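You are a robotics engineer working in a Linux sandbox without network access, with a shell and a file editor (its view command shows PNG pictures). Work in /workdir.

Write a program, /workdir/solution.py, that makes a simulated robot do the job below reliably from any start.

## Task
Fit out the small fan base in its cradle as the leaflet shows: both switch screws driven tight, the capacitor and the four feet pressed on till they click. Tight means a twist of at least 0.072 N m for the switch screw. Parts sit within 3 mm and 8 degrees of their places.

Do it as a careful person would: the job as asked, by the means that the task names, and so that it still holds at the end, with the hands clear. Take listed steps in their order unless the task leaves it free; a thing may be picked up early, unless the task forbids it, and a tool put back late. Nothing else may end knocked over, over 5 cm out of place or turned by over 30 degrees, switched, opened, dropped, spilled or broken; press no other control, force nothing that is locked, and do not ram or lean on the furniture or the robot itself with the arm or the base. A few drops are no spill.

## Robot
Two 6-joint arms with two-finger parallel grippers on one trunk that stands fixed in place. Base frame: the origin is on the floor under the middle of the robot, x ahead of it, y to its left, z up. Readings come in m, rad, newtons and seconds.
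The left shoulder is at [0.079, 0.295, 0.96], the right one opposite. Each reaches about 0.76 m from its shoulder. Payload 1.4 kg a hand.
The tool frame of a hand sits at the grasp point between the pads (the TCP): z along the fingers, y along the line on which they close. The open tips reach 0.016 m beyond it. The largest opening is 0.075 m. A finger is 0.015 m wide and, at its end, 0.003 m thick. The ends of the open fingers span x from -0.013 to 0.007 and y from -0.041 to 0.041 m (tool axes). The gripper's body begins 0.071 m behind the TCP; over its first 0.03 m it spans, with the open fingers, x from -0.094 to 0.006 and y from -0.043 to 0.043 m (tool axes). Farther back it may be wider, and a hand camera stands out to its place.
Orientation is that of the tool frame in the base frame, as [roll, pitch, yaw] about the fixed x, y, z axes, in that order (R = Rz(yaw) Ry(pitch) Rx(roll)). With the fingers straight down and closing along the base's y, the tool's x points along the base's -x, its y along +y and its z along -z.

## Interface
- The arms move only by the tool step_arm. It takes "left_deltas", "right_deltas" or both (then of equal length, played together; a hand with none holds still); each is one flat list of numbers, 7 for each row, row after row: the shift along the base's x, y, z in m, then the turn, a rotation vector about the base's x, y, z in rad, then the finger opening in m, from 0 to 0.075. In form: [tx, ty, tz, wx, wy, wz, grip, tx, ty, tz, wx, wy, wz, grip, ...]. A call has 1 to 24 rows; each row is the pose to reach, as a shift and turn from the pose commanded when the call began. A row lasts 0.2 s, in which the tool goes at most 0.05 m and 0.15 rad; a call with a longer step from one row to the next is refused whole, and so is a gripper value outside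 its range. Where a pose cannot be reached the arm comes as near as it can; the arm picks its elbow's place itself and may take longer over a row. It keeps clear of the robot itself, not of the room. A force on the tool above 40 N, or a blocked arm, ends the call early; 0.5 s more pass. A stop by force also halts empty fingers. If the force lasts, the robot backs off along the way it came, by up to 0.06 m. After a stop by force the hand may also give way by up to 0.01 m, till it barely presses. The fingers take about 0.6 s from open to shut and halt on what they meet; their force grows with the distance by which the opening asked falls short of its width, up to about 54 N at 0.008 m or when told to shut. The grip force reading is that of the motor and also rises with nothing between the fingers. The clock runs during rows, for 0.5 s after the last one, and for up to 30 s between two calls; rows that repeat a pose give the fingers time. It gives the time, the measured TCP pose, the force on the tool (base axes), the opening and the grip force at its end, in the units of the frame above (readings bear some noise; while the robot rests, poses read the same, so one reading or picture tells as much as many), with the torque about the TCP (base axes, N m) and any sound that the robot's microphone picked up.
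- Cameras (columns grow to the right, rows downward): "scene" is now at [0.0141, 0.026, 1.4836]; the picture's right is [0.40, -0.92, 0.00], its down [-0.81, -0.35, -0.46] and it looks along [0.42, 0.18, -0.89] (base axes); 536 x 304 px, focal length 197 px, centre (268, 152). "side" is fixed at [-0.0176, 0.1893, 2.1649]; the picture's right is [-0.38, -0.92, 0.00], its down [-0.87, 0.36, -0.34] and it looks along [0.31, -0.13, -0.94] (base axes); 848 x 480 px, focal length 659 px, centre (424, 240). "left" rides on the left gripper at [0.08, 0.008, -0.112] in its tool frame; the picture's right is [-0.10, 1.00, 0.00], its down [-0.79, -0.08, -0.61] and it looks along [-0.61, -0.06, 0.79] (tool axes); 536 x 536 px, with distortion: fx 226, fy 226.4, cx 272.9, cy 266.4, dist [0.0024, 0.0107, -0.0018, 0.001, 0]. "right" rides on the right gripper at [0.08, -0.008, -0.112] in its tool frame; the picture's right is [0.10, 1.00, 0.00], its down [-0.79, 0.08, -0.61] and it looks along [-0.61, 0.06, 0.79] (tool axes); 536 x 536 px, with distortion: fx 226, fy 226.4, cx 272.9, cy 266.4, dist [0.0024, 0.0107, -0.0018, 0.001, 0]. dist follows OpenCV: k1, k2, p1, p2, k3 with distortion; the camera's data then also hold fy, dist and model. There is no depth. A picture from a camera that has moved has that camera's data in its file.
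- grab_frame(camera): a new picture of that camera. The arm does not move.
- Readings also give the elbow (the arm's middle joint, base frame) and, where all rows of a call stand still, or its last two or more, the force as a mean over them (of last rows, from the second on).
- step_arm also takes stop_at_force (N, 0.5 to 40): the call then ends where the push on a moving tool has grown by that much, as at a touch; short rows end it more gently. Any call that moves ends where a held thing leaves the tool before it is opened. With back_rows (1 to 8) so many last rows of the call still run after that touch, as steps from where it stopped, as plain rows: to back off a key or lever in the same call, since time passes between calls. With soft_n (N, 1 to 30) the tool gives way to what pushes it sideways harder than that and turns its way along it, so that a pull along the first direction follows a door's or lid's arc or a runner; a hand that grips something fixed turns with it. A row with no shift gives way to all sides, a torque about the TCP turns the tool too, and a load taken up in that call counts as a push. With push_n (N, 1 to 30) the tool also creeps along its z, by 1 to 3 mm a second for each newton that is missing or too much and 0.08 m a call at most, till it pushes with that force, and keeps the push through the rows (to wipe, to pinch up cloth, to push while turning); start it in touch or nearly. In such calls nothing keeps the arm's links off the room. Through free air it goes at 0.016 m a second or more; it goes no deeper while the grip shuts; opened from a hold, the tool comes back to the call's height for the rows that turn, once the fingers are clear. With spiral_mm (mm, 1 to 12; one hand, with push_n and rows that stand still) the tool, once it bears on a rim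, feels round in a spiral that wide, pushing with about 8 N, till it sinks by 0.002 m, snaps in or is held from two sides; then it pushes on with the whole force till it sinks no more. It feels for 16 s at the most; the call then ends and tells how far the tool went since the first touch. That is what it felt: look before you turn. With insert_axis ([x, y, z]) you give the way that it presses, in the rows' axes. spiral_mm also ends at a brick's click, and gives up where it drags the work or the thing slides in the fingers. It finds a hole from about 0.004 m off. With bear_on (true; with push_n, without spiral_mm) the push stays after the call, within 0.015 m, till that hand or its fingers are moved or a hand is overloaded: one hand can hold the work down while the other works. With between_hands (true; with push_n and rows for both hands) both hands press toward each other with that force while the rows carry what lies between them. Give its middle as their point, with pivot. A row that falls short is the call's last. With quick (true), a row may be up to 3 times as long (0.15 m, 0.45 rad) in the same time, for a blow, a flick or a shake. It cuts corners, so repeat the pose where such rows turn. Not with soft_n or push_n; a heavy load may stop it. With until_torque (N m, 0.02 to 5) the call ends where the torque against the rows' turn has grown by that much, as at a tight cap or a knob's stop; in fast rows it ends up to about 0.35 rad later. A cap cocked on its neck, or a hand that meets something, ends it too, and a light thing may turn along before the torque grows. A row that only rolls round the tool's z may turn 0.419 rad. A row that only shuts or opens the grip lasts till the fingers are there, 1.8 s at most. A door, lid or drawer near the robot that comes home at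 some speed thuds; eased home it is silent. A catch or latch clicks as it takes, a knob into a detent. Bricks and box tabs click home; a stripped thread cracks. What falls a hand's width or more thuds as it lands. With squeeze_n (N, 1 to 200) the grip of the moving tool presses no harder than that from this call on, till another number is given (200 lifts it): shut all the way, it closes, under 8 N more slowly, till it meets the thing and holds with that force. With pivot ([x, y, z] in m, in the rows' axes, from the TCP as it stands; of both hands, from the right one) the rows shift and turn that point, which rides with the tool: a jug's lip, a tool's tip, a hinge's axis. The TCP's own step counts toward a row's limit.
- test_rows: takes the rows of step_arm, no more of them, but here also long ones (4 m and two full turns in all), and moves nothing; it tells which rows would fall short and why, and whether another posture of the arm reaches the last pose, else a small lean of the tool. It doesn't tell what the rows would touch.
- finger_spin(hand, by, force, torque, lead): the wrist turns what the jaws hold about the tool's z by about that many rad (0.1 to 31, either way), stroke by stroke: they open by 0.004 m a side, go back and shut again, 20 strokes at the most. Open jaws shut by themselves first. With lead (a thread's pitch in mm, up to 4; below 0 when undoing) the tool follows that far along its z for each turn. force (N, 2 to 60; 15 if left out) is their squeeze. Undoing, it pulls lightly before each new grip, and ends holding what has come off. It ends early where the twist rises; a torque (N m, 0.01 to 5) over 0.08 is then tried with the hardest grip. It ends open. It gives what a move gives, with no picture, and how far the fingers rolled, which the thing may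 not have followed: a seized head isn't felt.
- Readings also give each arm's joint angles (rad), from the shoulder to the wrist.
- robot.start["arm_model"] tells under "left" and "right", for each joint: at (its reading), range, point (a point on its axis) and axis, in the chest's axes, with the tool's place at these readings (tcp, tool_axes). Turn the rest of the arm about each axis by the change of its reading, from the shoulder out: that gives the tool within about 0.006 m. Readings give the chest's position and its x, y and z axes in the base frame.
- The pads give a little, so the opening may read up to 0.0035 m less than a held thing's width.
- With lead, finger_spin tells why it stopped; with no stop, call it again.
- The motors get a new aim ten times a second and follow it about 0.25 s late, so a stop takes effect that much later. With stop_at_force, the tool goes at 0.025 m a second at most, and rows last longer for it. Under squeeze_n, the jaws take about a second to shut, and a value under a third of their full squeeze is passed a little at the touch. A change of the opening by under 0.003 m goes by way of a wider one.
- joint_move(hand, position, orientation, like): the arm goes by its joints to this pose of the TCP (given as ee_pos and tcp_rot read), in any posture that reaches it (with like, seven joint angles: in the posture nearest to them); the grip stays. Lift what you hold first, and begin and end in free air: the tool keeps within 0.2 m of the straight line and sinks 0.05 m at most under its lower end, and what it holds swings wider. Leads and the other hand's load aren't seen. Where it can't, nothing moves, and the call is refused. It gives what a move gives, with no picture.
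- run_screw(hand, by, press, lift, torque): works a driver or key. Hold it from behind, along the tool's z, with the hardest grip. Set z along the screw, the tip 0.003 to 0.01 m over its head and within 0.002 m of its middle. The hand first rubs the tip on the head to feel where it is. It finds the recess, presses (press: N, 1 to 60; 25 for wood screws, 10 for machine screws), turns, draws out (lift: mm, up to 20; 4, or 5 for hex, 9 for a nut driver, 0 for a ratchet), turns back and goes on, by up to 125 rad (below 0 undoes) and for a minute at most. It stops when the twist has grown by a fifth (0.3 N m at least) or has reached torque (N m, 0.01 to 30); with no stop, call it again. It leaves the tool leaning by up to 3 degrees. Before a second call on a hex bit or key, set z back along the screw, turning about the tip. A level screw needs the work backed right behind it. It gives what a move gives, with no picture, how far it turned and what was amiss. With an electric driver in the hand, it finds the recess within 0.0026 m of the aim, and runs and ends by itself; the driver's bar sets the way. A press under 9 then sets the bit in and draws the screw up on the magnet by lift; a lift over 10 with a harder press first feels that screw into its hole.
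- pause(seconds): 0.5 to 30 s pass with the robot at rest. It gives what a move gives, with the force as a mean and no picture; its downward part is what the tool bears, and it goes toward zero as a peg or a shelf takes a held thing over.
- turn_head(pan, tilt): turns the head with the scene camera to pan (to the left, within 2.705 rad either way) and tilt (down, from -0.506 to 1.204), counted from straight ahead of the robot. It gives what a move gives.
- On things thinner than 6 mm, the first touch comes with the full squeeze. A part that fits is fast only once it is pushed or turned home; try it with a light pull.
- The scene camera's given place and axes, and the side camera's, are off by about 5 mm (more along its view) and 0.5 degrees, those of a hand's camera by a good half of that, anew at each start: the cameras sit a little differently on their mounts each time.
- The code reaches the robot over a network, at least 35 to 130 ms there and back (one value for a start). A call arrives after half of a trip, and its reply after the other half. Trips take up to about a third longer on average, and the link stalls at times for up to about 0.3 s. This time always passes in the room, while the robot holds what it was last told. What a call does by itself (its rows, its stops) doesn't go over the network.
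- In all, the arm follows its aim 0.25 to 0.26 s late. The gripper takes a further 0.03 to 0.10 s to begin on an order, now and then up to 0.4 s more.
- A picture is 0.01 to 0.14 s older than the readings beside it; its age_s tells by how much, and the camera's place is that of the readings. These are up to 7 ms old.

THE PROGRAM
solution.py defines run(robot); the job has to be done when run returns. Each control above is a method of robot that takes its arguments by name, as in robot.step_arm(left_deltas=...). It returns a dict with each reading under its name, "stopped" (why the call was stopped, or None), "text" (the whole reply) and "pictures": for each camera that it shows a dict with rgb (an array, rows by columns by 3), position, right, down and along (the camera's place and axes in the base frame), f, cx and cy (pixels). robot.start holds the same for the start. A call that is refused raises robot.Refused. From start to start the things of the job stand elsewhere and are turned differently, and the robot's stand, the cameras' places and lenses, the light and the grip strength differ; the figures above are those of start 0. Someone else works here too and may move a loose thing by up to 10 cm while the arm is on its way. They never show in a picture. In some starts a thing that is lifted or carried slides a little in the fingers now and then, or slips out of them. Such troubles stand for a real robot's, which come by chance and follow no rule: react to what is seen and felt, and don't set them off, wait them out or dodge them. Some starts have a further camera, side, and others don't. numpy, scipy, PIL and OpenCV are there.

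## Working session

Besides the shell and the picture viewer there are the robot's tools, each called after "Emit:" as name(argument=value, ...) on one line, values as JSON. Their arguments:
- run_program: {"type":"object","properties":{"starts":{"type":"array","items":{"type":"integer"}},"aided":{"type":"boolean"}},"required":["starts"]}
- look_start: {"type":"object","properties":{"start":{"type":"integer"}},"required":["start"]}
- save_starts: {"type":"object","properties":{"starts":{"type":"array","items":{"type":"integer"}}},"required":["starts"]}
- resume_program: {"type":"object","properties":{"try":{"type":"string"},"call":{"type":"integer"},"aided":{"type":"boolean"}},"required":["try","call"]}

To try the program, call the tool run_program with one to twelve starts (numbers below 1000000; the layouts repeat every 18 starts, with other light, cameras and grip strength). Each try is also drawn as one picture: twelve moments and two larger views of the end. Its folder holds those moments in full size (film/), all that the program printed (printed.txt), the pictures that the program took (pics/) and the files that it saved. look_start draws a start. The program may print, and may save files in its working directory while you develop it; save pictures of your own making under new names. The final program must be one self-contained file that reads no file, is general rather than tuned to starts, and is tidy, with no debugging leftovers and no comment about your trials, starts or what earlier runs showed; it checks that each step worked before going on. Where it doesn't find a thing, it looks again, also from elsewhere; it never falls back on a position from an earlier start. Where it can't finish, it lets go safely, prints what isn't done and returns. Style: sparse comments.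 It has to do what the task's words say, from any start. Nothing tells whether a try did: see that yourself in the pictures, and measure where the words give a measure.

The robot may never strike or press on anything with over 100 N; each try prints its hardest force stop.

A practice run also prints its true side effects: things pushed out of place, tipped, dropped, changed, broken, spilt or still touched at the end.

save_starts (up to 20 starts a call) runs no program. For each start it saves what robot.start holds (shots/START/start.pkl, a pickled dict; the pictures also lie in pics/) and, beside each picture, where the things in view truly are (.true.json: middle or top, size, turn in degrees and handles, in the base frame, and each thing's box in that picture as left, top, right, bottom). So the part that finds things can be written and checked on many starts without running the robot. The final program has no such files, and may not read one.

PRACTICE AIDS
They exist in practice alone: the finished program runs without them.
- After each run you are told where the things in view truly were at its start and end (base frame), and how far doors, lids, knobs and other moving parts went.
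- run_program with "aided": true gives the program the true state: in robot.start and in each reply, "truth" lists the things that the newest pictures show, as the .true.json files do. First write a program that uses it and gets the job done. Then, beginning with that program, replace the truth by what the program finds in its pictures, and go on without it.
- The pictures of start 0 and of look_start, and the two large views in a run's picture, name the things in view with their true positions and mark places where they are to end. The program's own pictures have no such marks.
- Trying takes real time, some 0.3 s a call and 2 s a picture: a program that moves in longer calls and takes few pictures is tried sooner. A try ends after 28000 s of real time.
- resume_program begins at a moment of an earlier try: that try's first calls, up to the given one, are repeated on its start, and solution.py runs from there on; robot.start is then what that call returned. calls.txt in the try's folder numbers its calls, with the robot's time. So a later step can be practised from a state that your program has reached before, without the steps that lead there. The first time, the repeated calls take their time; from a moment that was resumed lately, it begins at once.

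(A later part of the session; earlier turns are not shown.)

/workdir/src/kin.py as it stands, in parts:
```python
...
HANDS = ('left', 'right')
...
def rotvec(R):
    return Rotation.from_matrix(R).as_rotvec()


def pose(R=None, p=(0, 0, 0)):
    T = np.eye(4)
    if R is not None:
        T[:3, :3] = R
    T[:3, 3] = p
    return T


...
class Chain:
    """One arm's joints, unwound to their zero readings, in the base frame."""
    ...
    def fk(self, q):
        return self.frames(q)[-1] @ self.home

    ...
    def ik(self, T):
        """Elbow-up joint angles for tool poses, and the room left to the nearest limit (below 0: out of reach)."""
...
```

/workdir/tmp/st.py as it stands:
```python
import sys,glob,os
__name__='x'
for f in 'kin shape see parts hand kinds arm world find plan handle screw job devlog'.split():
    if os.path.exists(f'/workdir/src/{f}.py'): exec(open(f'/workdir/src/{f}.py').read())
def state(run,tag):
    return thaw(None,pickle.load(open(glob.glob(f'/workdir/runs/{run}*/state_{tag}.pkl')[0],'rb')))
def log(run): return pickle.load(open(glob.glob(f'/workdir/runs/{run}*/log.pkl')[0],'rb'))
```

```bash
cd /workdir; tail -12 src/plan.py; head -12 src/handle.py; cat src/see.py src/shape.py
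```

```text
class Seat:
    """A part's place in the base. depth: how far it goes down after it first meets something. drop: how high it may be let go."""

    def __init__(self, name, x, y, z, depth, drop=0.0, push=0.0):
        self.name, self.T, self.depth, self.drop, self.push = name, flat(x * MM, y * MM, z * MM), depth * MM, drop * MM, push


SEATS = ([Seat(colour + ' key', -34, y, FLOOR - 12.5, 12.5, 4) for colour, y in (('red', 33), ('white', 11), ('yellow', -11), ('blue', -33))]
         + [Seat('switch', -34, 0, BOSS, 8.6)] + [Seat('screw', -34, y, BOSS - 2, 5) for y in (61, -61)]
         + [Seat('capacitor', 18, -47, FLOOR, 9, push=25), Seat('terminal', 6, 8, FLOOR, 10, 3), Seat('weight', 18, 55, FLOOR, 13, 3),
            Seat('grommet', 73.65, 0, 62.4, 17.6, 10), Seat('plate', 0, 0, POST, 3.2)]
         + [Seat('foot', x, y, RIM - 11.5, 11.5, push=25) for x, y in POSTS])


# ---------------------------------------------------------------- taking, carrying and fitting

def nearest_turn(kind, T, like):
    """Of the poses that look the same as T the one nearest to another."""
    if kind.round:
        x = T[:3, :3].T @ like[:3, 0]
        return T @ flat(0, 0, 0, math.atan2(x[1], x[0]))
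    return max((T @ turn for turn in kind.turns), key=lambda S: np.trace(S[:3, :3].T @ like[:3, :3]))




# ---------------------------------------------------------------- pictures

class View:
    """A picture, its camera's pose T and the shapes that may hide things in it."""

    def __init__(self, pic):
        self.rgb = pic['rgb']
        self.f = np.array([pic['f'], pic.get('fy', pic['f'])], float)
        self.c = np.array([pic['cx'], pic['cy']], float)
        self.dist = np.array(pic.get('dist', np.zeros(5)), float)
        U, _, V = np.linalg.svd(np.array([pic['right'], pic['down'], pic['along']], float).T)
        self.told = pose(U @ V, pic['position'])
        self.T = self.told.copy()
        self.hiders = []

    def img(self):
        img = cv2.GaussianBlur(self.rgb.astype(np.float32), (0, 0), 0.6)
        return img * np.float32(170 / max(np.percentile(img[::2, ::2], 90), 20))

    def pixels(self, X):
        x, y = (X[:, :2] / np.maximum(X[:, 2:], 1e-3)).clip(-3, 3).T
        k1, k2, p1, p2, k3 = self.dist
        r = x * x + y * y
        g = 1 + r * (k1 + r * (k2 + r * k3))
        return np.c_[x * g + 2 * p1 * x * y + p2 * (r + 2 * x * x), y * g + p1 * (r + 2 * y * y) + 2 * p2 * x * y] * self.f + self.c

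    def project(self, pts):
        return self.pixels(apply(inv(self.T), np.atleast_2d(pts)))

    def rays(self, uv):
        K = np.array([[self.f[0], 0, self.c[0]], [0, self.f[1], self.c[1]], [0, 0, 1]])
        n = cv2.undistortPoints(np.asarray(uv, float).reshape(-1, 1, 2), K, self.dist)[:, 0]
        return np.c_[n, np.ones(len(n))] @ self.T[:3, :3].T

    def on_level(self, uv, z):
        d = self.rays(uv)
        return self.T[:3, 3] + d * ((z - self.T[2, 3]) / np.minimum(d[:, 2], -1e-3))[:, None]

    def inside(self, uv, rim=3):
        h, w = self.rgb.shape[:2]
        return (uv[:, 0] > rim) & (uv[:, 0] < w - 1 - rim) & (uv[:, 1] > rim) & (uv[:, 1] < h - 1 - rim)

    def hidden(self, pts, but=None):
        hid = np.zeros(len(pts), bool)
        for shape, T, grow in self.hiders:
            if T is not but:
                back = inv(T)
                hid |= shape.blocks(apply(back, pts), apply(back, self.T[:3, 3]), grow)
        return hid

    def colours(self, uv):
        uv = np.asarray(uv, np.float32)
        rows = uv.reshape(len(uv), -1, 2)
        out = cv2.remap(self.img, rows[..., 0], rows[..., 1], cv2.INTER_LINEAR, borderMode=cv2.BORDER_REPLICATE)
        return out.reshape(uv.shape[:-1] + (3,))

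    def visible(self, shape, T):
        idx = shape.seen(apply(inv(T), self.T[:3, 3]))
        pts = apply(T, shape.P[idx])
        X = apply(inv(self.T), pts)
        ok = self.inside(self.pixels(X)) & (X[:, 2] > 0.01)
        ok[ok] = ~self.hidden(pts[ok])
        return idx[ok]

    def contour(self, shape, T, idx):
        M = inv(self.T) @ T
        X = apply(M, shape.P[idx])
        uv = self.pixels(X)
        t = self.pixels(X + shape.tan[idx] @ M[:3, :3].T * 1e-4) - uv
        t /= np.linalg.norm(t, axis=1)[:, None] + 1e-12
        facing = np.sum(X * (shape.n1[idx] @ M[:3, :3].T), 1) < 0
        return X, uv, t[:, ::-1] * (-1, 1) * np.where(facing, 1, -1)[:, None]

    def edges(self, uv, n, reach, tone=None):
        """For each point the offset along its normal to the likeliest edge, and that edge's contrast."""
        s = np.arange(-math.ceil(reach * 2) - 2, math.ceil(reach * 2) + 3) * 0.5
        line = uv[:, None] + n[:, None] * s[:, None]
        t = (n[:, ::-1] * (1, -1))[:, None]
        c = (self.colours(line) + self.colours(line + t * 0.8) + self.colours(line - t * 0.8)) / 3
        fall = c[:, :-2] - c[:, 2:]
        g = np.linalg.norm(fall, axis=2)
        mid, s = g[:, 1:-1], s[2:-2]
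        score = np.sqrt(mid) * ((mid >= g[:, :-2]) & (mid > g[:, 2:])) * np.exp(-0.7 * (s / reach) ** 2)
        if tone is not None:
            score *= fall[:, 1:-1] @ tone > 0
        k, i = score.argmax(1), np.arange(len(uv))
        a, b, c = g[i, k], g[i, k + 1], g[i, k + 2]
        return s[k] + 0.25 * (a - c) / np.minimum(a - 2 * b + c, -1e-6), b * (score[i, k] > 0)


class Fit:
    def __init__(self, T, info, share, count):
        self.T, self.info, self.share, self.count = T, info, share, count


def fit_edges(shape, T, views, sigma, reaches=(5, 3, 2, 1.5, 1.5), prior=None):
    """Move a shape onto the pictures' edges. sigma: how far it may stray from the prior, in its own axes."""
    prior = T if prior is None else prior
    shapes = shape if isinstance(shape, list) else [shape] * len(views)
    stiff = np.diag(1 / np.square(sigma)) if np.ndim(sigma) == 1 else sigma
    info, share, count, seen = np.zeros((6, 6)), 0.0, 0, None
    for turn, reach in enumerate(reaches):
        if turn % 2 == 0:
            seen = [v.visible(s, T) for v, s in zip(views, shapes)]
        J, r, g = [], [], []
        for v, shape, idx in zip(views, shapes, seen):
            if len(idx):
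                X, uv, n = v.contour(shape, T, idx)
                off, contrast = v.edges(uv, n, reach, shape.tone)
                m = n * v.f / X[:, 2:]
                m = np.c_[m, -np.sum(m * X[:, :2], 1) / X[:, 2]] @ v.T[:3, :3].T @ T[:3, :3]
                J.append(np.c_[m, np.cross(shape.P[idx], m)])
                r.append(off)
                g.append(contrast)
        if not J:
            return Fit(T, info, 0.0, 0)
        J, r, g = np.vstack(J), np.concatenate(r), np.concatenate(g)
        trust = np.clip((g - 3) / 20, 0, 1)
        x, away = np.zeros(6), untwist(inv(prior) @ T)
        for scale in (0.6 * reach, 0.35 * reach, 0.25 * reach):
            w = trust / (1 + ((r - J @ x) / scale) ** 2) ** 2 / max(0.6, 0.3 * reach) ** 2
            info = J.T @ (J * w[:, None])
            x = np.linalg.solve(info + stiff, J.T @ (w * r) - stiff @ away)
        T = T @ twist(x)
        count = len(r)
        share = float(np.mean((abs(r - J @ x) < 0.8) & (g > 6)))
    return Fit(T, info, share, count)


def swing_to_match(shape, T, view, span, rolls=(0.0,)):
    """Turn the camera so that the shape's edges lie on the picture's; the search covers span pixels either way."""
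    img = cv2.GaussianBlur(view.img, (0, 0), 1.0)
    gx, gy = cv2.Sobel(img, cv2.CV_32F, 1, 0, scale=0.125), cv2.Sobel(img, cv2.CV_32F, 0, 1, scale=0.125)
    maps = []
    for a in np.arange(8) * math.pi / 8:
        along = np.linalg.norm(gx * math.cos(a) + gy * math.sin(a), axis=2)
        across = np.linalg.norm(gy * math.cos(a) - gx * math.sin(a), axis=2)
        maps.append(cv2.GaussianBlur(np.clip(along - across, 0, 12), (0, 0), 1.2))
    maps = np.pad(np.array(maps), ((0, 0), (1, 1), (1, 1)))
    idx = view.visible(shape, T)
    if len(idx) < 20:
        return view.T
    idx = idx[::max(1, len(idx) // 250)]
    X, uv, n = view.contour(shape, T, idx)
    kind = np.round(np.arctan2(n[:, 1], n[:, 0]) * 8 / math.pi).astype(int) % 8
    aim = unit(X.mean(0))
    a = unit(np.cross(aim, EY))
    steps = np.arange(-span, span + 1, 2.5) / view.f[0]
    best = (-1, None)
    for i, roll in ((i, roll) for i in steps for roll in rolls):
        R = Rotation.from_rotvec(i * a + roll * aim + np.outer(steps, np.cross(aim, a))).as_matrix()
        px = np.round(view.pixels((X @ R.transpose(0, 2, 1)).reshape(-1, 3))).astype(int).reshape(len(R), -1, 2) + 1
        score = maps[kind, px[..., 1].clip(0, maps.shape[1] - 1), px[..., 0].clip(0, maps.shape[2] - 1)].sum(1)
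        if score.max() > best[0]:
            best = score.max(), R[score.argmax()]
    return view.T @ pose(best[1].T)


# ---------------------------------------------------------------- shapes (dimensions in mm)

MM = 1e-3


def rect(w, d, r=0.0, at=(0, 0)):
    if r <= 0:
        return np.array([[w, -d], [w, d], [-w, d], [-w, -d]]) / 2 + at
    a = np.linspace(0, math.pi / 2, 5)
    arcs = [np.c_[sx * (w / 2 - r) + r * np.cos(a + k * math.pi / 2), sy * (d / 2 - r) + r * np.sin(a + k * math.pi / 2)]
            for k, (sx, sy) in enumerate([(1, 1), (-1, 1), (-1, -1), (1, -1)])]
    return np.vstack(arcs) + at


def disc(d, at=(0, 0), n=16):
    a = np.arange(n) * 2 * math.pi / n
    return np.c_[np.cos(a), np.sin(a)] * d / 2 * 2 / (1 + math.cos(math.pi / n)) + at


class Shape:
    """Convex solids, and points along the edges that a camera can see."""

    def __init__(self, step=2.0, tone=None):
        self.step, self.tone, self.solids, self.faces, self.rows = step, tone, [], [], []

    def edge(self, a, b, n1, n2, outline_only):
        """The face with the normal n1 lies to the left of the way from a to b."""
        k = max(1, round(np.linalg.norm(b - a) / self.step + 0.013))
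        for s in (np.arange(k) + 0.5) / k:
            self.rows.append(np.r_[(a + s * (b - a)) * MM, unit(b - a), n1, n2, outline_only])

    def prism(self, low, z0, z1, high=None, T=None, edges='tbs', solid=True, inward=False):
        """edges: t, b, s for the top, bottom and sides; a capital takes them only where they form an outline."""
        T = np.eye(4) if T is None else T
        high = low if high is None else high
        n = len(low)
        A, B = apply(T, np.c_[low, np.full(n, z0)]), apply(T, np.c_[high, np.full(n, z1)])
        A2, B2, up = np.roll(A, -1, 0), np.roll(B, -1, 0), T[:3, 2]
        N = np.cross(B2 - A, B - A2)
        N *= (-1 if inward else 1) / np.linalg.norm(N, axis=1)[:, None]
        for i in range(n):
            if 't' in edges.lower():
                self.edge(*(B[i], B2[i])[::-1 if inward else 1], up, N[i], 'T' in edges)
            if 'b' in edges.lower():
                self.edge(*(A2[i], A[i])[::-1 if inward else 1], -up, N[i], 'B' in edges)
            if 's' in edges.lower():
                self.edge(A[i], B[i], N[i - 1], N[i], 'S' in edges or N[i - 1] @ N[i] > 0.8)
        if solid:
            normals = np.vstack([N, up, -up])
            self.solids.append(np.c_[normals, np.sum(normals * np.vstack([A, B[0], A[0]]), 1) * MM])
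            self.faces.append([np.array([A[i], A2[i], B2[i], B[i]]) * MM for i in range(n)] + [B * MM, A[::-1] * MM])
        return self

    def mark(self, poly, z, T=None):
        T = np.eye(4) if T is None else T
        A = apply(T, np.c_[poly, np.full(len(poly), z)])
        for a, b in zip(A, np.roll(A, -1, 0)):
            self.edge(b, a, T[:3, 2], T[:3, 2], False)
        return self

    def done(self):
        E = np.array(self.rows).reshape(-1, 13)
        self.P, self.tan, self.n1, self.n2, self.outline = E[:, :3], E[:, 3:6], E[:, 6:9], E[:, 9:12], E[:, 12] > 0
        self.corners = [np.vstack(f[-2:]) for f in self.faces]
        self.hull = np.vstack(self.corners)
        balls = [np.r_[(c.max(0) + c.min(0)) / 2, np.linalg.norm(c - (c.max(0) + c.min(0)) / 2, axis=1).max()] for c in self.corners + [self.hull]]
        self.balls, self.ball = np.array(balls[:-1]), balls[-1]
        pts = np.vstack([self.hull, self.P])
        self.skin = pts[np.unique(np.round(pts / max(0.004, self.ball[3] / 7)), axis=0, return_index=True)[1]]
        return self

    def blocks(self, pts, eye, grow=0.0):
        """Which of the points are hidden from the eye."""
        hid = np.zeros(len(pts), bool)
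        ray = eye - pts
        length = np.linalg.norm(ray, axis=1)
        ray = ray / length[:, None]
        for planes, ball in zip(self.solids, self.balls):
            to = ball[:3] - pts
            along = np.sum(to * ray, 1)
            near = np.nonzero((np.sum(to * to, 1) - np.maximum(along, 0) ** 2 < (ball[3] + 2 * abs(grow)) ** 2) & ~hid)[0]
            if len(near):
                rate = ray[near] @ planes[:, :3].T
                t = (planes[:, 3] + grow - pts[near] @ planes[:, :3].T) / np.where(abs(rate) < 1e-9, 1e-9, rate)
                enter = np.where(rate <= -1e-9, t, 0).max(1).clip(0)
                leave = np.minimum(np.where(rate > -1e-9, t, 9).min(1), length[near])
                hid[near] = leave > enter
        return hid

    def seen(self, eye):
        ray = eye - self.P
        ray /= np.linalg.norm(ray, axis=1)[:, None]
        f1, f2 = np.sum(ray * self.n1, 1), np.sum(ray * self.n2, 1)
        idx = np.nonzero(np.where(self.outline, (f1 > 0) != (f2 > 0), np.maximum(f1, f2) > 0.05))[0]
        return idx[~self.blocks(self.P[idx] + ray[idx] * 4e-4, eye, -5e-5)]

    def depth(self, pts):
        """Signed distance of the points from the solids (never more than the true one)."""
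        low, high = self.hull.min(0), self.hull.max(0)
        d = np.linalg.norm(np.maximum(np.maximum(low - pts, pts - high), 0), axis=1)
        near = d < 0.03
        if near.any():
            close = pts[near].T
            d[near] = np.min([(planes[:, :3] @ close - planes[:, 3:]).max(0) for planes in self.solids], 0)
        return d
```

```bash
cd /workdir; cat src/find.py
```

```text
# ---------------------------------------------------------------- finding the parts

COMPASS = np.array([[math.cos(a), math.sin(a)] for a in np.arange(16) * math.pi / 8])
FAMILY = {GREY: (GREY, BENCH), RED: (RED,), YELLOW: (YELLOW,), BLUE: (BLUE,), GREEN: (GREEN, MAT), WOOD: (WOOD,)}
USUALLY_AT = {'plate': (0, 0.3, 0), 'driver': (0.1, -0.3, 0)}


def paint(view, mask, shape, T, value=1):
    M = inv(view.T) @ T
    for corners in shape.corners:
        X = apply(M, corners)
        if (X[:, 2] > 0.005).sum() > 2:
            uv = view.pixels(X[X[:, 2] > 0.005])
            cv2.fillConvexPoly(mask, cv2.convexHull(np.round(uv * 8).astype(np.int32)), value, shift=3)
    return mask


def grown(mask, by):
    return cv2.dilate(mask.astype(np.uint8), cv2.getStructuringElement(cv2.MORPH_ELLIPSE, (2 * by + 1,) * 2)) > 0


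def sort_colours(view):
    """Gives the view a colour name for each pixel, its shade against the bench, and a mask of what stands out."""
    L = np.log(view.img + 6)
    hue = np.stack([L[..., 0] - L[..., 1], L[..., 2] - L[..., 1]], -1)
    bright, arm = hue[::4, ::4][L[::4, ::4, 1] > 4.5], view.arm
    tint = arm.tint
    for within in (0.1, 0.07, 0.05, 0.05):
        near = bright[np.linalg.norm(bright - tint, axis=1) < within]
        tint = np.median(near, 0) if len(near) > 1200 else tint
    arm.tint = arm.tint + (tint - arm.tint) * 0.5
    view.colour = np.array([cdist(row - tint, HUES, 'sqeuclidean').argmin(1) for row in hue], np.uint8)
    light, plain = L[::4, ::4, 1], (view.colour[::4, ::4] == BENCH) & (L[::4, ::4, 1] > 4.2)
    weight = plain
    for _ in range(2):
        share = cv2.GaussianBlur(weight.astype(np.float32), (0, 0), 7)
        level = (cv2.GaussianBlur(light * weight, (0, 0), 7) + 5e-3) / (share + 1e-3)
        weight = plain & (abs(light - level) < 0.2)
    view.shade = (L[..., 1] - cv2.resize(level, L.shape[1::-1])).astype(np.float16)
    view.odd = (view.colour != BENCH) | (view.shade < -0.6) | (view.shade > 0.22)


class Blob:
    def __init__(self, view, pixels, unsure):
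        reach = pixels @ COMPASS.T
        ends = pixels[reach.argmax(0)]
        self.reach, self.middle = reach.max(0) + 0.4, pixels.mean(0)
        self.sure = ~unsure[ends[:, 1], ends[:, 0]]
        self.shade = float(np.median(view.shade[pixels[:, 1], pixels[:, 0]]))


def blobs(view, colour, hidden):
    mask = view.odd & np.isin(view.colour, FAMILY[colour]) & ~hidden
    others = view.odd & ~mask & ~hidden & (cv2.erode(view.odd.astype(np.uint8), np.ones((5, 5))) > 0)
    strong = np.isin(view.colour, (RED, YELLOW, BLUE, TEAL, GREEN, WOOD)) & others
    strong = cv2.morphologyEx(strong.astype(np.uint8), cv2.MORPH_OPEN, np.ones((4, 4)))
    if colour == GREY:
        mask &= ~grown(strong & (view.colour != WOOD), 2)
    unsure = grown(hidden, 2) | (grown(strong, 3) if colour == GREY else False) | (grown(others, 2) if colour == WOOD else False)
    unsure[:3], unsure[-3:], unsure[:, :3], unsure[:, -3:] = True, True, True, True
    solid = cv2.morphologyEx(mask.astype(np.uint8), cv2.MORPH_CLOSE, np.ones((3, 3)))
    if colour != GREY:
        solid = cv2.morphologyEx(solid, cv2.MORPH_OPEN, np.ones((3, 3)))
    count, names, stats, _ = cv2.connectedComponentsWithStats(solid)
    for k in np.nonzero(stats[1:, 4] > 14)[0] + 1:
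        x, y, w, h = stats[k, :4]
        yield Blob(view, np.argwhere(names[y:y + h, x:x + w] == k)[:, ::-1] + (x, y), unsure)


def guesses(view, blob, kind, floor):
    """Ways the part could lie to cover the blob, as (misfit, rest, pose), the best first."""
    out = []
    if blob.sure.sum() < 9:
        return out
    for index, rest in enumerate(kind.rests):
        upright = abs(rest[2, 2]) > 0.99
        yaws = np.arange(0, 2 * math.pi / (len(kind.turns) if upright else 1) - 1e-6, math.pi / 12)
        turned_ = np.array([flat(0, 0, floor, a) @ rest for a in yaws])
        pts = kind.blob @ turned_[:, :3, :3].transpose(0, 2, 1) + turned_[:, None, :3, 3]
        level = (pts[0, :, 2].max() + pts[0, :, 2].min()) / 2
        middle, weight = np.tile(blob.middle, (len(yaws), 1)), blob.sure + 0.02
        solver = np.linalg.pinv(COMPASS * weight[:, None]) * weight
        for turn in range(3):
            at = view.on_level(middle, level) * (1, 1, 0)
            uv = view.project((pts + at[:, None]).reshape(-1, 3)).reshape(len(yaws), -1, 2)
            reach = (uv @ COMPASS.T).max(1)
            step = (blob.reach - reach) @ solver.T
            left = blob.reach - reach - step @ COMPASS.T
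            left -= np.clip(np.average(left, 1, weight), -0.5, 0.5 if kind.colour == GREY else 1.2)[:, None]
            size = (reach[:, :8] + reach[:, 8:]).mean(1)
            misfit = np.sqrt(np.mean(np.where(blob.sure, left, np.maximum(left, 0)) ** 2, 1) * 16 / blob.sure.sum()) / (size + 10)
            middle = middle + step
            if misfit.min() > 0.2:
                break
        at = view.on_level(middle, level) * (1, 1, 0)
        dips = np.nonzero((misfit <= np.roll(misfit, 1)) & (misfit <= np.roll(misfit, -1)) & (misfit < 0.085))[0]
        out += [(misfit[k], index, shifted(turned_[k], at[k])) for k in dips]
    return sorted(out, key=lambda g: g[0] + 0.012 * (g[1] > 0))


def lying(kind, T, slack=0.004, spin=0.2):
    """The stiffness of a pose on the bench, for fit_edges."""
    R = np.kron(np.eye(2), T[:3, :3])
    height, lean = kind.give
    stiff = R.T @ np.diag(1 / np.square([slack, slack, height * MM, lean, lean, spin])) @ R
    stiff[5, 5] += 1e6 * kind.round
    return stiff


class Sighting:
    def __init__(self, name, rest, T, score, view):
        self.name, self.rest, self.T, self.score, self.view = name, rest, T, score, view
        self.at = apply(T, KINDS[name].middle)
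        self.weight = 1 / np.linalg.norm(self.at - view.T[:3, 3]) ** 2


def sightings(view, names, hidden, where, floor=TABLE):
    """The parts of these names that the picture may show at places which pass the test where."""
    out = []
    for colour in {KINDS[name].colour for name in names}:
        for blob in blobs(view, colour, hidden):
            if view.rays(blob.middle)[0, 2] > -0.15 or not where(view.on_level(blob.middle, floor + 0.012)[0]):
                continue
            options = [(misfit + 0.012 * (rest > 0), name, rest, T) for name in names
                       if KINDS[name].colour == colour and KINDS[name].off_shade(blob.shade) < 0.35
                       for misfit, rest, T in guesses(view, blob, KINDS[name], floor)[:3]]
            options.sort(key=lambda o: o[0])
            for misfit, name, rest, T in options[:4]:
                if misfit < options[0][0] + 0.03:
                    kind = KINDS[name]
                    reaches = (8, 6, 4, 3, 2, 1.5) if kind.shape.ball[3] > 0.04 else (3, 2, 1.5, 1.5)
                    fit = fit_edges(kind.shape, T, [view], lying(kind, T), reaches)
                    score = fit.share - 7 * misfit - kind.off_shade(blob.shade) - 0.015 * (~blob.sure).sum()
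                    out.append(Sighting(name, rest, fit.T, score, view))
                    out[-1].dbg = (fit.share, misfit, blob.shade, blob.sure.sum())
    return out


def agree(seen, wanted):
    """Sort sightings into things, the best attested first. wanted: how many there are of each name."""
    wanted, found = dict(wanted), []
    seen = [s for s in seen if s.score > 0.2]
    while True:
        best = (0.0, None)
        for seed in seen:
            if wanted.get(seed.name, 0) > 0:
                near, votes = 0.006 + 0.1 * KINDS[seed.name].shape.ball[3], {}
                for s in seen:
                    if (s.name, s.rest) == (seed.name, seed.rest) and np.linalg.norm(s.at - seed.at) < near:
                        votes[s.view] = max(votes.get(s.view, 0), (s.score - 0.2) ** 2 * s.weight * (0.75 if s.rest else 1))
                merit = sum(votes.values()) + (seed.score - 0.2) ** 2 * seed.weight
                best = (merit, seed) if merit > best[0] else best
        merit, seed = best
        if seed is None:
            return found
        seed.merit = merit
        found.append(seed)
        wanted[seed.name] -= 1
        back, shape = inv(seed.T), KINDS[seed.name].shape
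        seen = [s for s in seen if shape.depth(apply(back, [s.at]))[0] > 0.006 or {s.name, seed.name} == {'driver', 'tool block'}]


class Clutter:
    """The space taken by whatever else stands on the bench, carved out of the pictures."""
    STEP, LOW, CELLS = 0.005, np.array([-0.32, -0.56, 0.003]), (104, 200, 20)

    def __init__(self, base, views):
        self.back = inv(base)
        cells = (*self.CELLS[:2], 10)
        pts = apply(base, np.indices(cells).reshape(3, -1).T * self.STEP + self.LOW)
        empty, filled, low = np.zeros(len(pts), bool), np.zeros(len(pts), int), np.arange(len(pts))
        for view, known in views:
            X = apply(inv(view.T), pts[low])
            uv = view.pixels(X)
            ok = view.inside(uv) & (X[:, 2] > 0.02) & (np.linalg.norm(X, axis=1) < 0.5)
            x, y = np.round(uv[ok]).astype(int).T
            odd = cv2.morphologyEx((view.odd & (view.colour != MAT)).astype(np.uint8), cv2.MORPH_OPEN, np.ones((3, 3))) > 0
            empty[low[ok]] |= ~grown(odd | known, 2)[y, x]
            filled[low[ok]] += (odd & ~known)[y, x]
            low = low[~empty[low]]
        solid = ndimage.binary_opening(((filled > 1) & ~empty).reshape(cells), np.ones((2, 2, 1)))
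        solid = np.pad(solid, ((0, 0), (0, 0), (0, self.CELLS[2] - cells[2])))
        self.field = ndimage.distance_transform_edt(~solid).astype(np.float32) * self.STEP - 0.002

    def distance(self, pts):
        cell = (apply(self.back, pts) - self.LOW) / self.STEP
        return ndimage.map_coordinates(self.field, cell.T, order=1, mode='nearest') + np.maximum(cell[:, 2] - self.CELLS[2], 0) * self.STEP


def screened(bench, view, wide=False):
    """The pixels in which the robot, the fixtures or the known things may stand."""
    if not hasattr(view, 'odd'):
        sort_colours(view)
    hands, rest, leaflet = np.zeros((3,) + view.odd.shape, np.uint8)
    paint(view, hands, hand_shape(round(view.gap / MM)), view.tool)
    paint(view, hands, hand_shape(round(view.beside[1] / MM)), view.beside[0])
    for shape, T in bench.solids():
        paint(view, leaflet if shape is LEAFLET else rest, shape, T)
    leaflet = grown(leaflet, 2) & ~np.isin(view.colour, (YELLOW, WOOD, BENCH))
    return grown(hands, 4) | leaflet | (grown(rest, 3) if wide else grown(rest & view.odd, 1))


def study(bench, view, names):
    def on_bench(p):
        x, y, _ = apply(inv(bench.base), p)
        return -0.35 < x < 0.3 and -0.55 < y < 0.45 and np.linalg.norm(p - view.T[:3, 3]) < 0.55

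    bench.dress(view)
    view.hiders += [(BASE, bench.base, 0), (CRADLE, bench.base, 0)]
    seen = sightings(view, names, screened(bench, view), on_bench)
    vars(view).pop('img', None)
    return seen


def glance(bench, target, distance, **how):
    """A picture of the point by the nearer free hand."""
    for arm in sorted(bench.arms, key=lambda a: np.linalg.norm(target - a.root)):
        if arm.load is None:
            if np.linalg.norm((bench.other(arm).tool()[:3, 3] - target)[:2]) < 0.25:
                bench.park(bench.other(arm))
            view = bench.look_at(arm, target, distance, **how)
            if view is not None:
                return view
    return None


def search(bench, wanted, views, near=None):
    """Find the wanted things: in the pictures at hand, by a closer look at what is in doubt, and by looking round."""
    seen = [s for view in views for s in study(bench, view, list(wanted))]
    spots = [(-0.16, y, 0) for y in (0, -0.25, 0.25)] + [(0.12, y, 0) for y in (0.1, -0.1, -0.3)] + [(0, 0.3, 0), (0, -0.3, 0)]
    spots, checked = list(apply(bench.base, spots)), []
    if near is not None:
        spots = [np.r_[near[:2] + 0.09 * d, TABLE] for d in [np.zeros(2), *COMPASS[2::4]]] + spots
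    for _ in range(20):
        found = agree(seen, wanted)
        missing = [name for name in wanted if sum(s.name == name for s in found) < wanted[name] and 'block' not in name]
        looks = [sum(np.linalg.norm(s.at - p) < 0.02 for p in checked) for s in found]
        doubtful = [(s, n) for s, n in zip(found, looks) if n < (s.merit < 12 and s.rest > 0) + (s.merit < 5 or s.rest > 0) and 'block' not in s.name]
        say('search', [(s.name, s.rest, round(float(s.merit), 1)) for s in found if s.merit < 9 or s.rest], 'missing', missing)
        if doubtful:
            s, n = doubtful[0]
            checked.append(s.at)
            view = glance(bench, s.at, 0.13 + 1.6 * KINDS[s.name].shape.ball[3], **({'spin': 1.1} if n else {}))
        elif missing and spots:
            k = min(range(len(spots)), key=lambda k: np.linalg.norm(spots[k] - apply(bench.base, USUALLY_AT[missing[0]]))) \
                if missing[0] in USUALLY_AT and near is None else 0
            view = glance(bench, spots.pop(k), 0.32 if 'plate' in missing else 0.24)
        else:
            break
        if view is not None:
            views.append(view)
            new = study(bench, view, list(wanted))
            if doubtful and not view.hidden(s.at[None])[0] and not any(np.linalg.norm(o.at - s.at) < 0.015 and o.score > 0.2 for o in new):
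                seen = [o for o in seen if o.name != s.name or np.linalg.norm(o.at - s.at) > 0.015]
            seen += new
    return agree(seen, wanted)


def recover(bench, thing, near):
    """Find a thing again that is not where it was."""
    thing.T = None
    found = search(bench, {thing.name: 1}, [], near)
    if not found:
        raise Trouble('the %s is not to be found' % thing.name)
    thing.T, thing.rest = found[0].T, found[0].rest


def survey(bench):
    """Calibrate both arms on the base, and find every part."""
    views = []
    for arm in bench.arms:
        arm.anchor()
        bench.park(arm)
    bench.find_base()
    for arm in bench.arms:
        own = []
        for spin, tilt, grip in ((0, 0.2, OPEN), (1.3, 0.2, 0.05), (-1.3, 0.2, 0.03), (0, 0.7, OPEN)):
            arm.grip = grip
            own.append(bench.look_at(arm, apply(bench.base, (0, 0, 0.06)), 0.24, spin=spin, tilt=tilt))
        arm.grip = 0.02
        spots = [(-0.16, 0.22, 0.24), (-0.17, 0, 0.24), (0.12, 0.06, 0.24), (0.02, 0.28, 0.32), (0.12, -0.12, 0.24)] if arm.side > 0 else \
            [(-0.17, -0.12, 0.24), (-0.14, -0.32, 0.24), (0.11, -0.3, 0.28), (0.1, -0.14, 0.24)]
        own += [bench.look_at(arm, apply(bench.base, (x, y, 0)), distance) for x, y, distance in spots]
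        own = [view for view in own if view is not None]
        arm.measure_mount(own)
        for view in own:
            vars(view).pop('img', None)
        views += own
        bench.park(arm)
    for _ in range(3):
        bench.rig.improve()
    for s in search(bench, {name: NUMBER.get(name, 1) for name in KINDS}, views):
        bench.things.append(Thing(s.name, s.T, s.rest))
    bench.clutter = Clutter(bench.base, [(view, screened(bench, view, True)) for view in views])
    bench.ceiling, bench.front = TABLE, min(apply(inv(bench.base), t.at)[0] for t in bench.things)
```

```bash
cd /workdir; ls runs | tail -15; cat tmp/calls.py; cat > tmp/a1.py <<'E'
exec(open('/workdir/tmp/st.py').read())
L=log('013_start6')
C=[c for c in L['calls'] if c[0]=='step_arm' and 'left_deltas' in c[1] and 'right_deltas' in c[1]]
print(len(C))
k=[0,1,3,4,5,6]
for h in HANDS:
    Q=np.array([c[2][h+'_joint angles'] for c in C])[:,k]
    print(h,Q[0])
    d=np.diff(Q,axis=0,prepend=Q[:1])*1e3
    d=d.reshape(3,14,4,6)
    for rep in range(3):
        print('rep',rep)
        for i,u in enumerate(range(20,90,5)):
            print(u,' | '.join(' '.join('%3.0f'%x for x in d[rep,i,:,j]) for j in range(6)))
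E
python tmp/a1.py
```

```text
012_start26
012_start27
012_start3
012_start32
012_start35
012_start38
012_start41
012_start48
012_start50
013_start0
013_start1
013_start10
013_start3
013_start6
013_start9
exec(open('/workdir/tmp/st.py').read())
exec(open('/workdir/tmp/dev.py').read().split('np.set_print')[1].split('\n',1)[1])
def moves(L):
    """replay commanded poses; yields arm,aims,q0,q1,kw,reply"""
    C={h:Chain(L['start'],h) for h in HANDS};cmd={h:read_pose(L['start'],h) for h in HANDS};q={h:C[h].ik(cmd[h])[0] for h in HANDS}
    for n,(k,kw,o) in enumerate(L['calls']):
        if k=='joint_move':
            h=kw['hand'];cmd[h]=pose(Rotation.from_euler('xyz',kw['orientation']).as_matrix(),kw['position'])
        if k=='step_arm':
          for h in HANDS:
            if h+'_deltas' in kw:
                R=np.reshape(kw[h+'_deltas'],(-1,7));P=np.array([pose(rot(r[3:6])@cmd[h][:3,:3],cmd[h][:3,3]+r[:3]) for r in R])
                q1=C[h].ik(read_pose(o,h))[0]
                if not o['stopped']: yield dict(n=n+1,h=h,c=C[h],prev=C[h].ik(cmd[h])[0],aims=C[h].ik(P)[0],q0=q[h],q1=q1,kw=kw,o=o)
                cmd[h]=P[-1]
        if 'left_ee_pos' in o:
            for h in HANDS:
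                q[h]=C[h].ik(read_pose(o,h))[0]
                if o.get('stopped') and 'now the measured' in o['text'] and h+' hand' in o['text']: cmd[h]=read_pose(o,h)
105
left [0.1 1.1 0.4 1.1 1.6 0. ]Traceback (most recent call last):
  File "/workdir/tmp/a1.py", line 10, in <module>
    d=d.reshape(3,14,4,6)
ValueError: cannot reshape array of size 630 into shape (3,14,4,6)
```

```bash
cd /workdir; tail -3 runs/013_start6/log.txt | cut -c1-300; sed -i 's/d=d.reshape(3,14,4,6)/d=np.r_[d,np.zeros((168-len(d),6))].reshape(3,14,4,6)/; s/for rep in range(3)/for rep in range(2)/' tmp/a1.py; python tmp/a1.py
```

```text
Refused: row 1 steps farther than a row can; nothing moved

105
left [0.1 1.1 0.4 1.1 1.6 0. ]
rep 0
20   0   0   0   0 |   0  -5   0  -2 |   0 -14  21 -16 |   0   0  -5   0 |   0  -2   0   0 |   0   0   0   0
25   2   0   0   0 |   7  12 -22  15 | -12  51  19   9 |  14 -12 -12  -6 |   2   0   0   0 |   0   0   0   0
30  -2   2   0   0 | -17  17  -5   7 |  12 -21  14  23 |  -3  21  -5  -7 |   0   2   0   0 |   0   1   0   0
35   0   2   0   0 |  10  -5   5   0 |  19  28  -9  12 |  -2 -12   3  -7 |   2   3  -2  -1 |   2   2  -2  -5
40   0   0   0   0 |  -3   9 -14  12 |  11 -32  18 -23 |  -5  23 -16   9 |   1   2  -3  -4 |   5   2  -4  -1
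45   0   2  -2   0 |   2  12   2 -16 | -63  -5  10  27 |  10   7 -10 -19 |   5   4  -5  -2 |   3   4  -4  -3
50   0   0   0   0 |  24 -14   9 -17 |  24  31  25  45 |   3  -9 -10 -23 |   3   6  -4  -5 |   8   4  -5  -4
55   3   2  -2  -1 |  10   5 -10  -4 | -10  22  37  14 |  14  -2 -21  -8 |  10   9  -9  -5 |   7  11  -9  -5
60   1   2  -3  -2 |  13  12  -7   2 |  -3  -9  10  21 |  12  10  -8 -13 |   7   9  -9  -7 |   5   7  -9  -5
65   3   4  -4  -1 |   0   3  -9 -10 |   4  -2  26  25 |   7   4 -23 -12 |   9  10 -12  -7 |  10   9 -12  -9
70   5   3  -5  -3 |  10  16 -23  -1 |  -6  -7  42  14 |   9  -9 -28 -14 |  12  11 -14 -11 |  12   9 -14 -10
75   3   5  -5  -3 |   7  12 -21 -16 | -12 -19  31  21 |   7   7 -19 -18 |  18  12 -16 -14 |  10  11 -14 -11
80   7   5  -7  -4 |  26  14 -12  -9 | -21 -21  35  25 |   9   9 -26 -25 |  14  16 -14 -16 |  14  11 -16 -12
85   4   7  -7  -5 |  16   7 -17 -14 |  -6  -5  19  25 | -21   4 -16 -19 |  14  18 -18 -14 |  14  15 -10 -14
rep 1
20   0   0  -2   0 |   1   0   0   0 |  -2  -2   2   0 |   2   1  -1   0 |   2   0  -2  -1 |  -2   0   0   0
25   0   0  -2   2 |   0  -1   0  -4 |   2   0   3   6 |   5   9  -9  -4 |   0   0  -2  -2 |   0   2  -2   0
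30   0   0   0   0 |   2  -2   2   0 |  -7   1   2  12 |   9   2  -5 -21 |   5   6  -7  -6 |   7   5  -5   0
35   0   3  -1  -4 |   0   0   0   2 |  -1   1   2   9 |   3   0  -3 -20 |   9   7  -7  -7 |   9   7  -7  -5
40   2   2  -2  -4 |   8  18  -2   0 | -19 -21  10  12 |  18   7 -12 -21 |   9   7  -7 -11 |   7   7  -9  -7
45   4   2  -4  -2 |   9   7  -2 -12 | -17 -14  21  21 |  14  10 -26 -17 |  11   9 -13 -14 |  10   9  -7  -9
50   4   5  -3  -6 |  10  13  -7 -14 | -16 -21  26  14 |   5  17 -26 -16 |   7  16 -14 -14 |  14  14 -15 -13
55   7   6  -7  -7 |  17  14 -10 -11 | -14 -17  28  21 |   4   7 -26 -18 |  16  19 -14 -16 |  13  14 -16 -14
60   5   5  -7  -5 |   5  13 -20 -12 | -11 -28  35  23 |   7  23 -28 -14 |  21  18 -14 -19 |  12  12 -14 -12
65   5   5 -10 -12 |  19  16 -24  -9 | -31 -34  25  12 |  16  28 -23 -11 |  12  17 -17 -21 |  16  14 -19 -18
70  10   4  -5  -7 |  21  14 -32 -26 | -10 -28  35  17 |   9  23 -26 -20 |  10  20 -20 -12 |  16  14 -16 -14
75  10   5  -7  -8 |  40  16 -23 -31 | -17 -32  42  26 |  20  26 -28 -21 |  14  23 -23 -17 |  16  12 -12 -17
80   8   0   0   0 |  35   0   0   0 | -31   0   0   0 |  24   0   0   0 |  17   0   0   0 |  17   0   0   0
85   0   0   0   0 |   0   0   0   0 |   0   0   0   0 |   0   0   0   0 |   0   0   0   0 |   0   0   0   0
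right [0.1 0.7 0.9 1.3 1.6 0. ]
rep 0
20   0  -2   0   0 |   0   0   0   0 |   0  -2   0   0 |   0   0   0   0 |   0   0   0   0 |   0   0   0   0
25   0   0   0  -2 |   0   2  -2   2 |   0  -3   3  -2 |   2   1  -1   0 |   0   0   0   0 |   0   0   0   0
30   0   2   0   0 |  -2   2  -2   0 |   2  -2   2  -2 |   0   1  -1   0 |   0   0   0   0 |   0   0   0   0
35   0   2  -2  -2 |   2   0   0  -2 |  -1   0   0   1 |   5   2  -2  -4 |   2   1  -1   0 |   2   0   0  -2
40   2   0  -2   0 |   2   0  -2   0 |  -1  -2   3   6 |   6   3  -3  -6 |   3   4  -4   0 |   0   0  -2  -3
45   2   2   0  -2 |   2   0  -2   0 |  -2   2  15  13 |   7   0 -12  -9 |   5   6  -6  -3 |   5   4  -6  -3
50   2   2  -2   2 |   0   2  -2  -1 |   3  -2   7   4 |   4   2  -7  -5 |   5   4  -7  -4 |   3   2  -5  -3
55   1   2  -2  -3 |   8   4  -4   0 |  -7  -4  13   8 |  10   3 -10  -9 |   9   5  -9  -8 |   6   6  -7  -7
60   2   1   0  -1 |   4   5   0  -4 |   2  -4   7   6 |   7   5  -8  -7 |   5   9  -9  -7 |   7   7  -9  -7
65   3   3  -3  -2 |  18   9 -11  -3 | -11  -3  24   7 |  15  11 -17  -7 |  12   9 -12  -9 |   9  10 -10  -7
70   5   4  -5  -2 |  10  18  -6  -5 |  -2 -14  14  14 |  10  14 -12 -11 |  14   8 -12  -8 |  12  10 -10  -7
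75   3   4  -7  -3 |  21  21  -7  -9 | -15 -20  14  16 |  16  19 -14 -12 |  12  12 -10 -13 |  12  11 -11 -12
80   5   7  -9  -3 |  20  10 -16 -10 | -10  -6  25  19 |  17  11 -19 -18 |  13  13 -12 -12 |  12  14 -14  -9
85  10   2  -9  -7 |  26  12 -17 -19 | -12  -5  26  24 |  12  11 -16 -19 |  17  11 -11 -15 |  14   9 -17 -14
rep 1
20  -2   0  -1   0 |   0   0  -2   0 |   4   0   1   0 |   2   0  -4   0 |  -2   0   0   0 |   0   0   0   0
25   1   0  -1  -2 |   2   0  -2   0 |  -1   0   1   0 |   2   2  -2  -2 |   0   2  -4  -1 |   2   1  -1  -4
30   2   1  -1   0 |   2   0   0  -2 |  -1   1   7  13 |   7   6  -9 -11 |   1   4  -4  -3 |   2   2  -4  -3
35   1   0   0   0 |   2   0  -2   0 |  -2   2  14   8 |   6   0 -13  -7 |   3   6  -6  -3 |   3   5  -5  -5
40   2   0   0  -2 |   5  11  -2   0 |  -1  -7   8  11 |   9  11  -7 -11 |   9  10  -7  -7 |   7   7  -7  -9
45   4   3  -5  -2 |  14  19  -5  -9 | -11 -15  21  22 |  16  14 -16 -14 |  12  11 -11  -7 |   9  10 -10  -9
50   4   2  -6  -3 |  17  13  -9 -11 |  -7  -5  21  24 |   9  12 -14 -19 |  12  11 -11 -12 |  11   8 -12 -10
55   9   8  -7  -3 |  27  21 -14 -11 | -15  -9  23  19 |  12   9 -16 -14 |  14  14 -12 -12 |  15  18 -14 -12
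60  10   9 -11  -5 |  28  30 -19 -18 | -18 -15  22  28 |  16  12 -16 -19 |  17  16 -16 -14 |  19  17 -17 -18
65   7  11 -13  -8 |  32  36 -24 -21 | -21 -15  21  19 |  19  18 -18 -15 |  14  18 -20 -17 |  14  16 -21 -16
70  10  11 -13 -12 |  40  38 -31 -23 | -14 -19  24  11 |  15  20 -23 -12 |  17  16 -19 -14 |  19  16 -21 -15
75  11  10 -10 -11 |  39  45 -24 -32 | -11 -19  17  20 |  15  21 -17 -23 |  16  19 -14 -19 |  17  16 -18 -19
80   7   0   0   0 |  39   0   0   0 | -13   0   0   0 |  18   0   0   0 |  15   0   0   0 |  21   0   0   0
85   0   0   0   0 |   0   0   0   0 |   0   0   0   0 |   0   0   0   0 |   0   0   0   0 |   0   0   0   0
```

```bash
cd /workdir; cat > tmp/a2.py <<'E'
exec(open('/workdir/tmp/st.py').read())
k=[0,1,3,4,5,6]
for run in ('013_start6','013_start0','012_start2'):
  L=log(run)
  for h in HANDS:
    C=[c for c in L['calls'] if h+'_joint angles' in c[2]]
    Q=np.array([c[2][h+'_joint angles'] for c in C])[:,k]
    ch=Chain(L['start'],h)
    Q2=np.array([ch.ik(pose(Rotation.from_euler('xyz',c[2][h+'_tcp_rot']).as_matrix(),c[2][h+'_ee_pos']))[0] for c in C])
    out=[]
    for j in range(6):
        u=np.unique(Q[:,j]);qs=np.arange(1.2,3,0.0005)*1e-3
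        sc=abs(np.exp(2j*np.pi*u[None]/qs[:,None]).mean(1))
        out.append('%.3f:%.2f(%d)'%(qs[sc.argmax()]*1e3,sc.max(),len(u)))
    print(run,h,out)
L=log('013_start0');print([c[2]['right_joint angles'][1] for c in L['calls'][5:60]])
print([c[2]['right_joint angles'][5] for c in L['calls'][5:60]])
print(L['calls'][20][2]['text'])
E
python tmp/a2.py
```

```text
013_start6 left ['1.720:0.55(17)', '2.337:0.59(47)', '2.342:0.59(82)', '2.342:0.61(81)', '2.336:0.59(24)', '1.732:0.54(25)']
013_start6 right ['1.737:0.61(17)', '1.745:0.58(58)', '2.340:0.48(66)', '2.345:0.55(44)', '1.743:0.56(25)', '2.348:0.58(25)']
013_start0 left ['2.350:0.54(27)', '2.346:0.55(38)', '2.341:0.52(68)', '2.342:0.53(54)', '1.743:0.56(43)', '2.347:0.58(43)']
013_start0 right ['2.344:0.52(25)', '2.339:0.59(34)', '2.335:0.55(34)', '1.748:0.55(42)', '2.338:0.58(34)', '2.338:0.54(39)']
012_start2 left ['2.342:0.53(58)', '2.341:0.53(68)', '2.341:0.47(69)', '1.745:0.55(69)', '1.746:0.51(47)', '2.341:0.57(62)']
012_start2 right ['2.342:0.58(28)', '2.342:0.54(34)', '1.745:0.55(44)', '2.341:0.59(32)', '2.341:0.69(20)', '2.348:0.61(28)']
[0.738, 0.738, 0.738, 0.738, 0.738, 0.738, 0.738, 0.738, 0.738, 0.74, 0.745, 0.745, 0.747, 0.747, 0.749, 0.749, 0.749, 0.763, 0.764, 0.764, 0.77, 0.775, 0.775, 0.775, 0.775, 0.775, 0.775, 0.792, 0.792, 0.792, 0.792, 0.792, 0.794, 0.794, 0.805, 0.805, 0.805, 0.805, 0.805, 0.805, 0.805, 0.805, 0.805, 0.805, 0.805, 0.805, 0.805, 0.805, 0.805, 0.805, 0.803, 0.803, 0.803, 0.803, 0.803]
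[1.564, 1.564, 1.564, 1.564, 1.564, 1.566, 1.566, 1.566, 1.566, 1.571, 1.571, 1.571, 1.571, 1.58, 1.58, 1.58, 1.58, 1.581, 1.581, 1.581, 1.59, 1.59, 1.59, 1.59, 1.597, 1.597, 1.597, 1.597, 1.597, 1.604, 1.604, 1.604, 1.611, 1.609, 1.611, 1.611, 1.611, 1.611, 1.611, 1.611, 1.611, 1.611, 1.611, 1.611, 1.609, 1.609, 1.609, 1.609, 1.609, 1.609, 1.606, 1.606, 1.606, 1.606, 1.606]
t: 21.4
left_ee_pos: [0.6515, 0.2381, 0.9383]
left_tcp_rot: [-3.14, 0.606, 3.061]
left_wrist_force: [-6.3, 1.3, 0.0]
left_ft_torque: [-0.06, -0.06, -0.08]
left_finger_gap: 0.0296
left_grasp_force: 0.0
left_joint angles: [0.106, 1.103, 0.0, 0.375, 1.058, 1.585, 0.021]
left_elbow: [0.314, 0.273, 1.0789]
right_ee_pos: [0.506, -0.2492, 0.9581]
right_tcp_rot: [-3.135, 0.188, -3.04]
right_wrist_force: [-8.4, -2.2, -3.7]
right_ft_torque: [0.03, 0.01, 0.11]
right_finger_gap: 0.03
right_grasp_force: 0.0
right_joint angles: [0.115, 0.749, 0.0, 0.866, 1.337, 1.58, 0.014]
right_elbow: [0.258, -0.2769, 1.153]
left joints allow a turn about the tool's z of: [2.094, -2.094]
right joints allow a turn about the tool's z of: [2.094, -2.094]
chest position: [0.0, -0.0001, 0.96]
chest axes: [[1.0, 0.0, 0.0], [0.0, 1.0, 0.0], [0.0, 0.0, 1.0]]
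head pan, tilt: [0.408, 1.089]
```

```bash
cd /workdir; cat > tmp/a3.py <<'E'
exec(open('/workdir/tmp/st.py').read())
np.set_printoptions(precision=3)
k=[0,1,3,4,5,6];U=math.radians(0.1)
for run in ('012_start2','012_start17','012_start38'):
  L=log(run)
  for h in HANDS:
    C=[c for c in L['calls'] if h+'_joint angles' in c[2]]
    Q=np.array([c[2][h+'_joint angles'] for c in C])[:,k]
    Q,i=np.unique(Q,axis=0,return_index=True);C=[C[x] for x in i]
    ph=np.angle(np.exp(2j*np.pi*Q/U).mean(0))/2/np.pi
    ch=Chain(L['start'],h)
    Qe=np.round(Q/U)*U
    T=[pose(Rotation.from_euler('xyz',c[2][h+'_tcp_rot']).as_matrix(),c[2][h+'_ee_pos']) for c in C]
    for X in (Q,Qe):
        r=np.array([np.r_[(t-ch.fk(q))[:3,3],rotvec(t[:3,:3]@ch.fk(q)[:3,:3].T)] for t,q in zip(T,X)])*1e3
        print(run,h,len(Q),'mean',r.mean(0),'sd',r.std(0))
    print('   phase',ph)
print(ch.P,ch.home,L['start']['arm_model']['right'])
E
python tmp/a3.py
```

```text
012_start2 left 91 mean [ 0.042  0.022  0.03  -0.003 -0.203  0.187] sd [0.242 0.242 0.237 0.847 1.127 0.905]
012_start2 left 91 mean [ 0.045 -0.025  0.023 -0.026 -0.136  0.046] sd [0.225 0.241 0.212 0.759 1.057 0.907]
   phase [ 0.1    0.006  0.002  0.02   0.001 -0.02 ]
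012_start2 right 71 mean [ 0.083 -0.03   0.062 -0.167 -0.139  0.306] sd [0.332 0.268 0.414 1.002 1.002 1.027]
012_start2 right 71 mean [ 0.067 -0.034  0.033 -0.051  0.007  0.185] sd [0.265 0.231 0.361 1.061 0.817 0.917]
   phase [-0.006  0.052  0.033  0.012  0.132  0.013]
012_start17 left 111 mean [-0.038 -0.007  0.034 -0.247  0.034 -0.054] sd [0.282 0.307 0.332 0.904 1.053 0.974]
012_start17 left 111 mean [-0.038  0.015  0.003 -0.195  0.063 -0.13 ] sd [0.247 0.274 0.28  0.871 0.883 0.866]
   phase [ 0.005  0.045  0.015 -0.01   0.014 -0.067]
012_start17 right 98 mean [-0.018 -0.012 -0.074 -0.098 -0.024 -0.062] sd [0.258 0.32  0.35  0.958 1.16  1.04 ]
012_start17 right 98 mean [-0.036  0.029 -0.084 -0.057  0.044  0.027] sd [0.24  0.26  0.32  0.911 1.12  0.948]
   phase [ 0.052 -0.007  0.015  0.02  -0.002 -0.01 ]
012_start38 left 32 mean [ 0.011 -0.043 -0.072 -0.079  0.024 -0.065] sd [0.221 0.265 0.264 1.011 1.047 1.241]
012_start38 left 32 mean [ 0.017 -0.042 -0.092 -0.211  0.161 -0.037] sd [0.212 0.211 0.229 0.904 0.997 1.047]
   phase [ 0.011  0.064 -0.05   0.066  0.035  0.029]
012_start38 right 27 mean [-0.062  0.044  0.125  0.43  -0.16   0.123] sd [0.308 0.281 0.371 0.954 1.101 0.884]
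012_start38 right 27 mean [-0.029  0.016  0.126  0.321 -0.189 -0.01 ] sd [0.276 0.249 0.35  1.    0.998 0.764]
   phase [ 0.058 -0.041  0.06  -0.058  0.157  0.07 ]
[[ 0.06  -0.3    0.919]
 [ 0.08  -0.3    0.96 ]
 [ 0.08  -0.3    1.224]
 [ 0.02  -0.3    1.469]
 [-0.019 -0.3    1.543]
 [ 0.02  -0.265  1.543]] [[ 1.     0.    -0.     0.064]
 [ 0.     0.     1.    -0.134]
 [ 0.    -1.    -0.     1.543]
 [ 0.     0.     0.     1.   ]] {'at': [-0.00733, 0.4653, 0.0, 1.63782, 1.03603, 1.58493, -0.01379], 'range': [[-2.58309, 3.01942], [-1.53589, 2.05949], [0.0, 0.0], [0.03491, 3.05433], [-1.53589, 1.53589], [0.03491, 3.10669], [-2.05949, 2.05949]], 'point': [[0.06, -0.3, -0.0409], [0.08, -0.3001, 0.0], [0.08, -0.3001, 0.0], [0.1985, -0.301, 0.2359], [0.44, -0.3028, 0.1633], [0.4797, -0.3031, 0.0894], [0.4403, -0.3033, 0.054]], 'axis': [[0.0, 0.0, 1.0], [0.0073, 1.0, 0.0], [0.0, 0.0, 0.0], [0.0073, 1.0, 0.0], [0.0073, 1.0, 0.0], [-1.0, 0.0073, -0.0025], [0.0024, -0.0141, -0.9999]], 'slides': [False, False, False, False, False, False, False], 'tcp': [0.3966, -0.3054, -0.0771], 'tool_axes': [[-1.0, -0.0065, -0.0023], [-0.0065, 0.9999, -0.0142], [0.0024, -0.0141, -0.9999]]}
```

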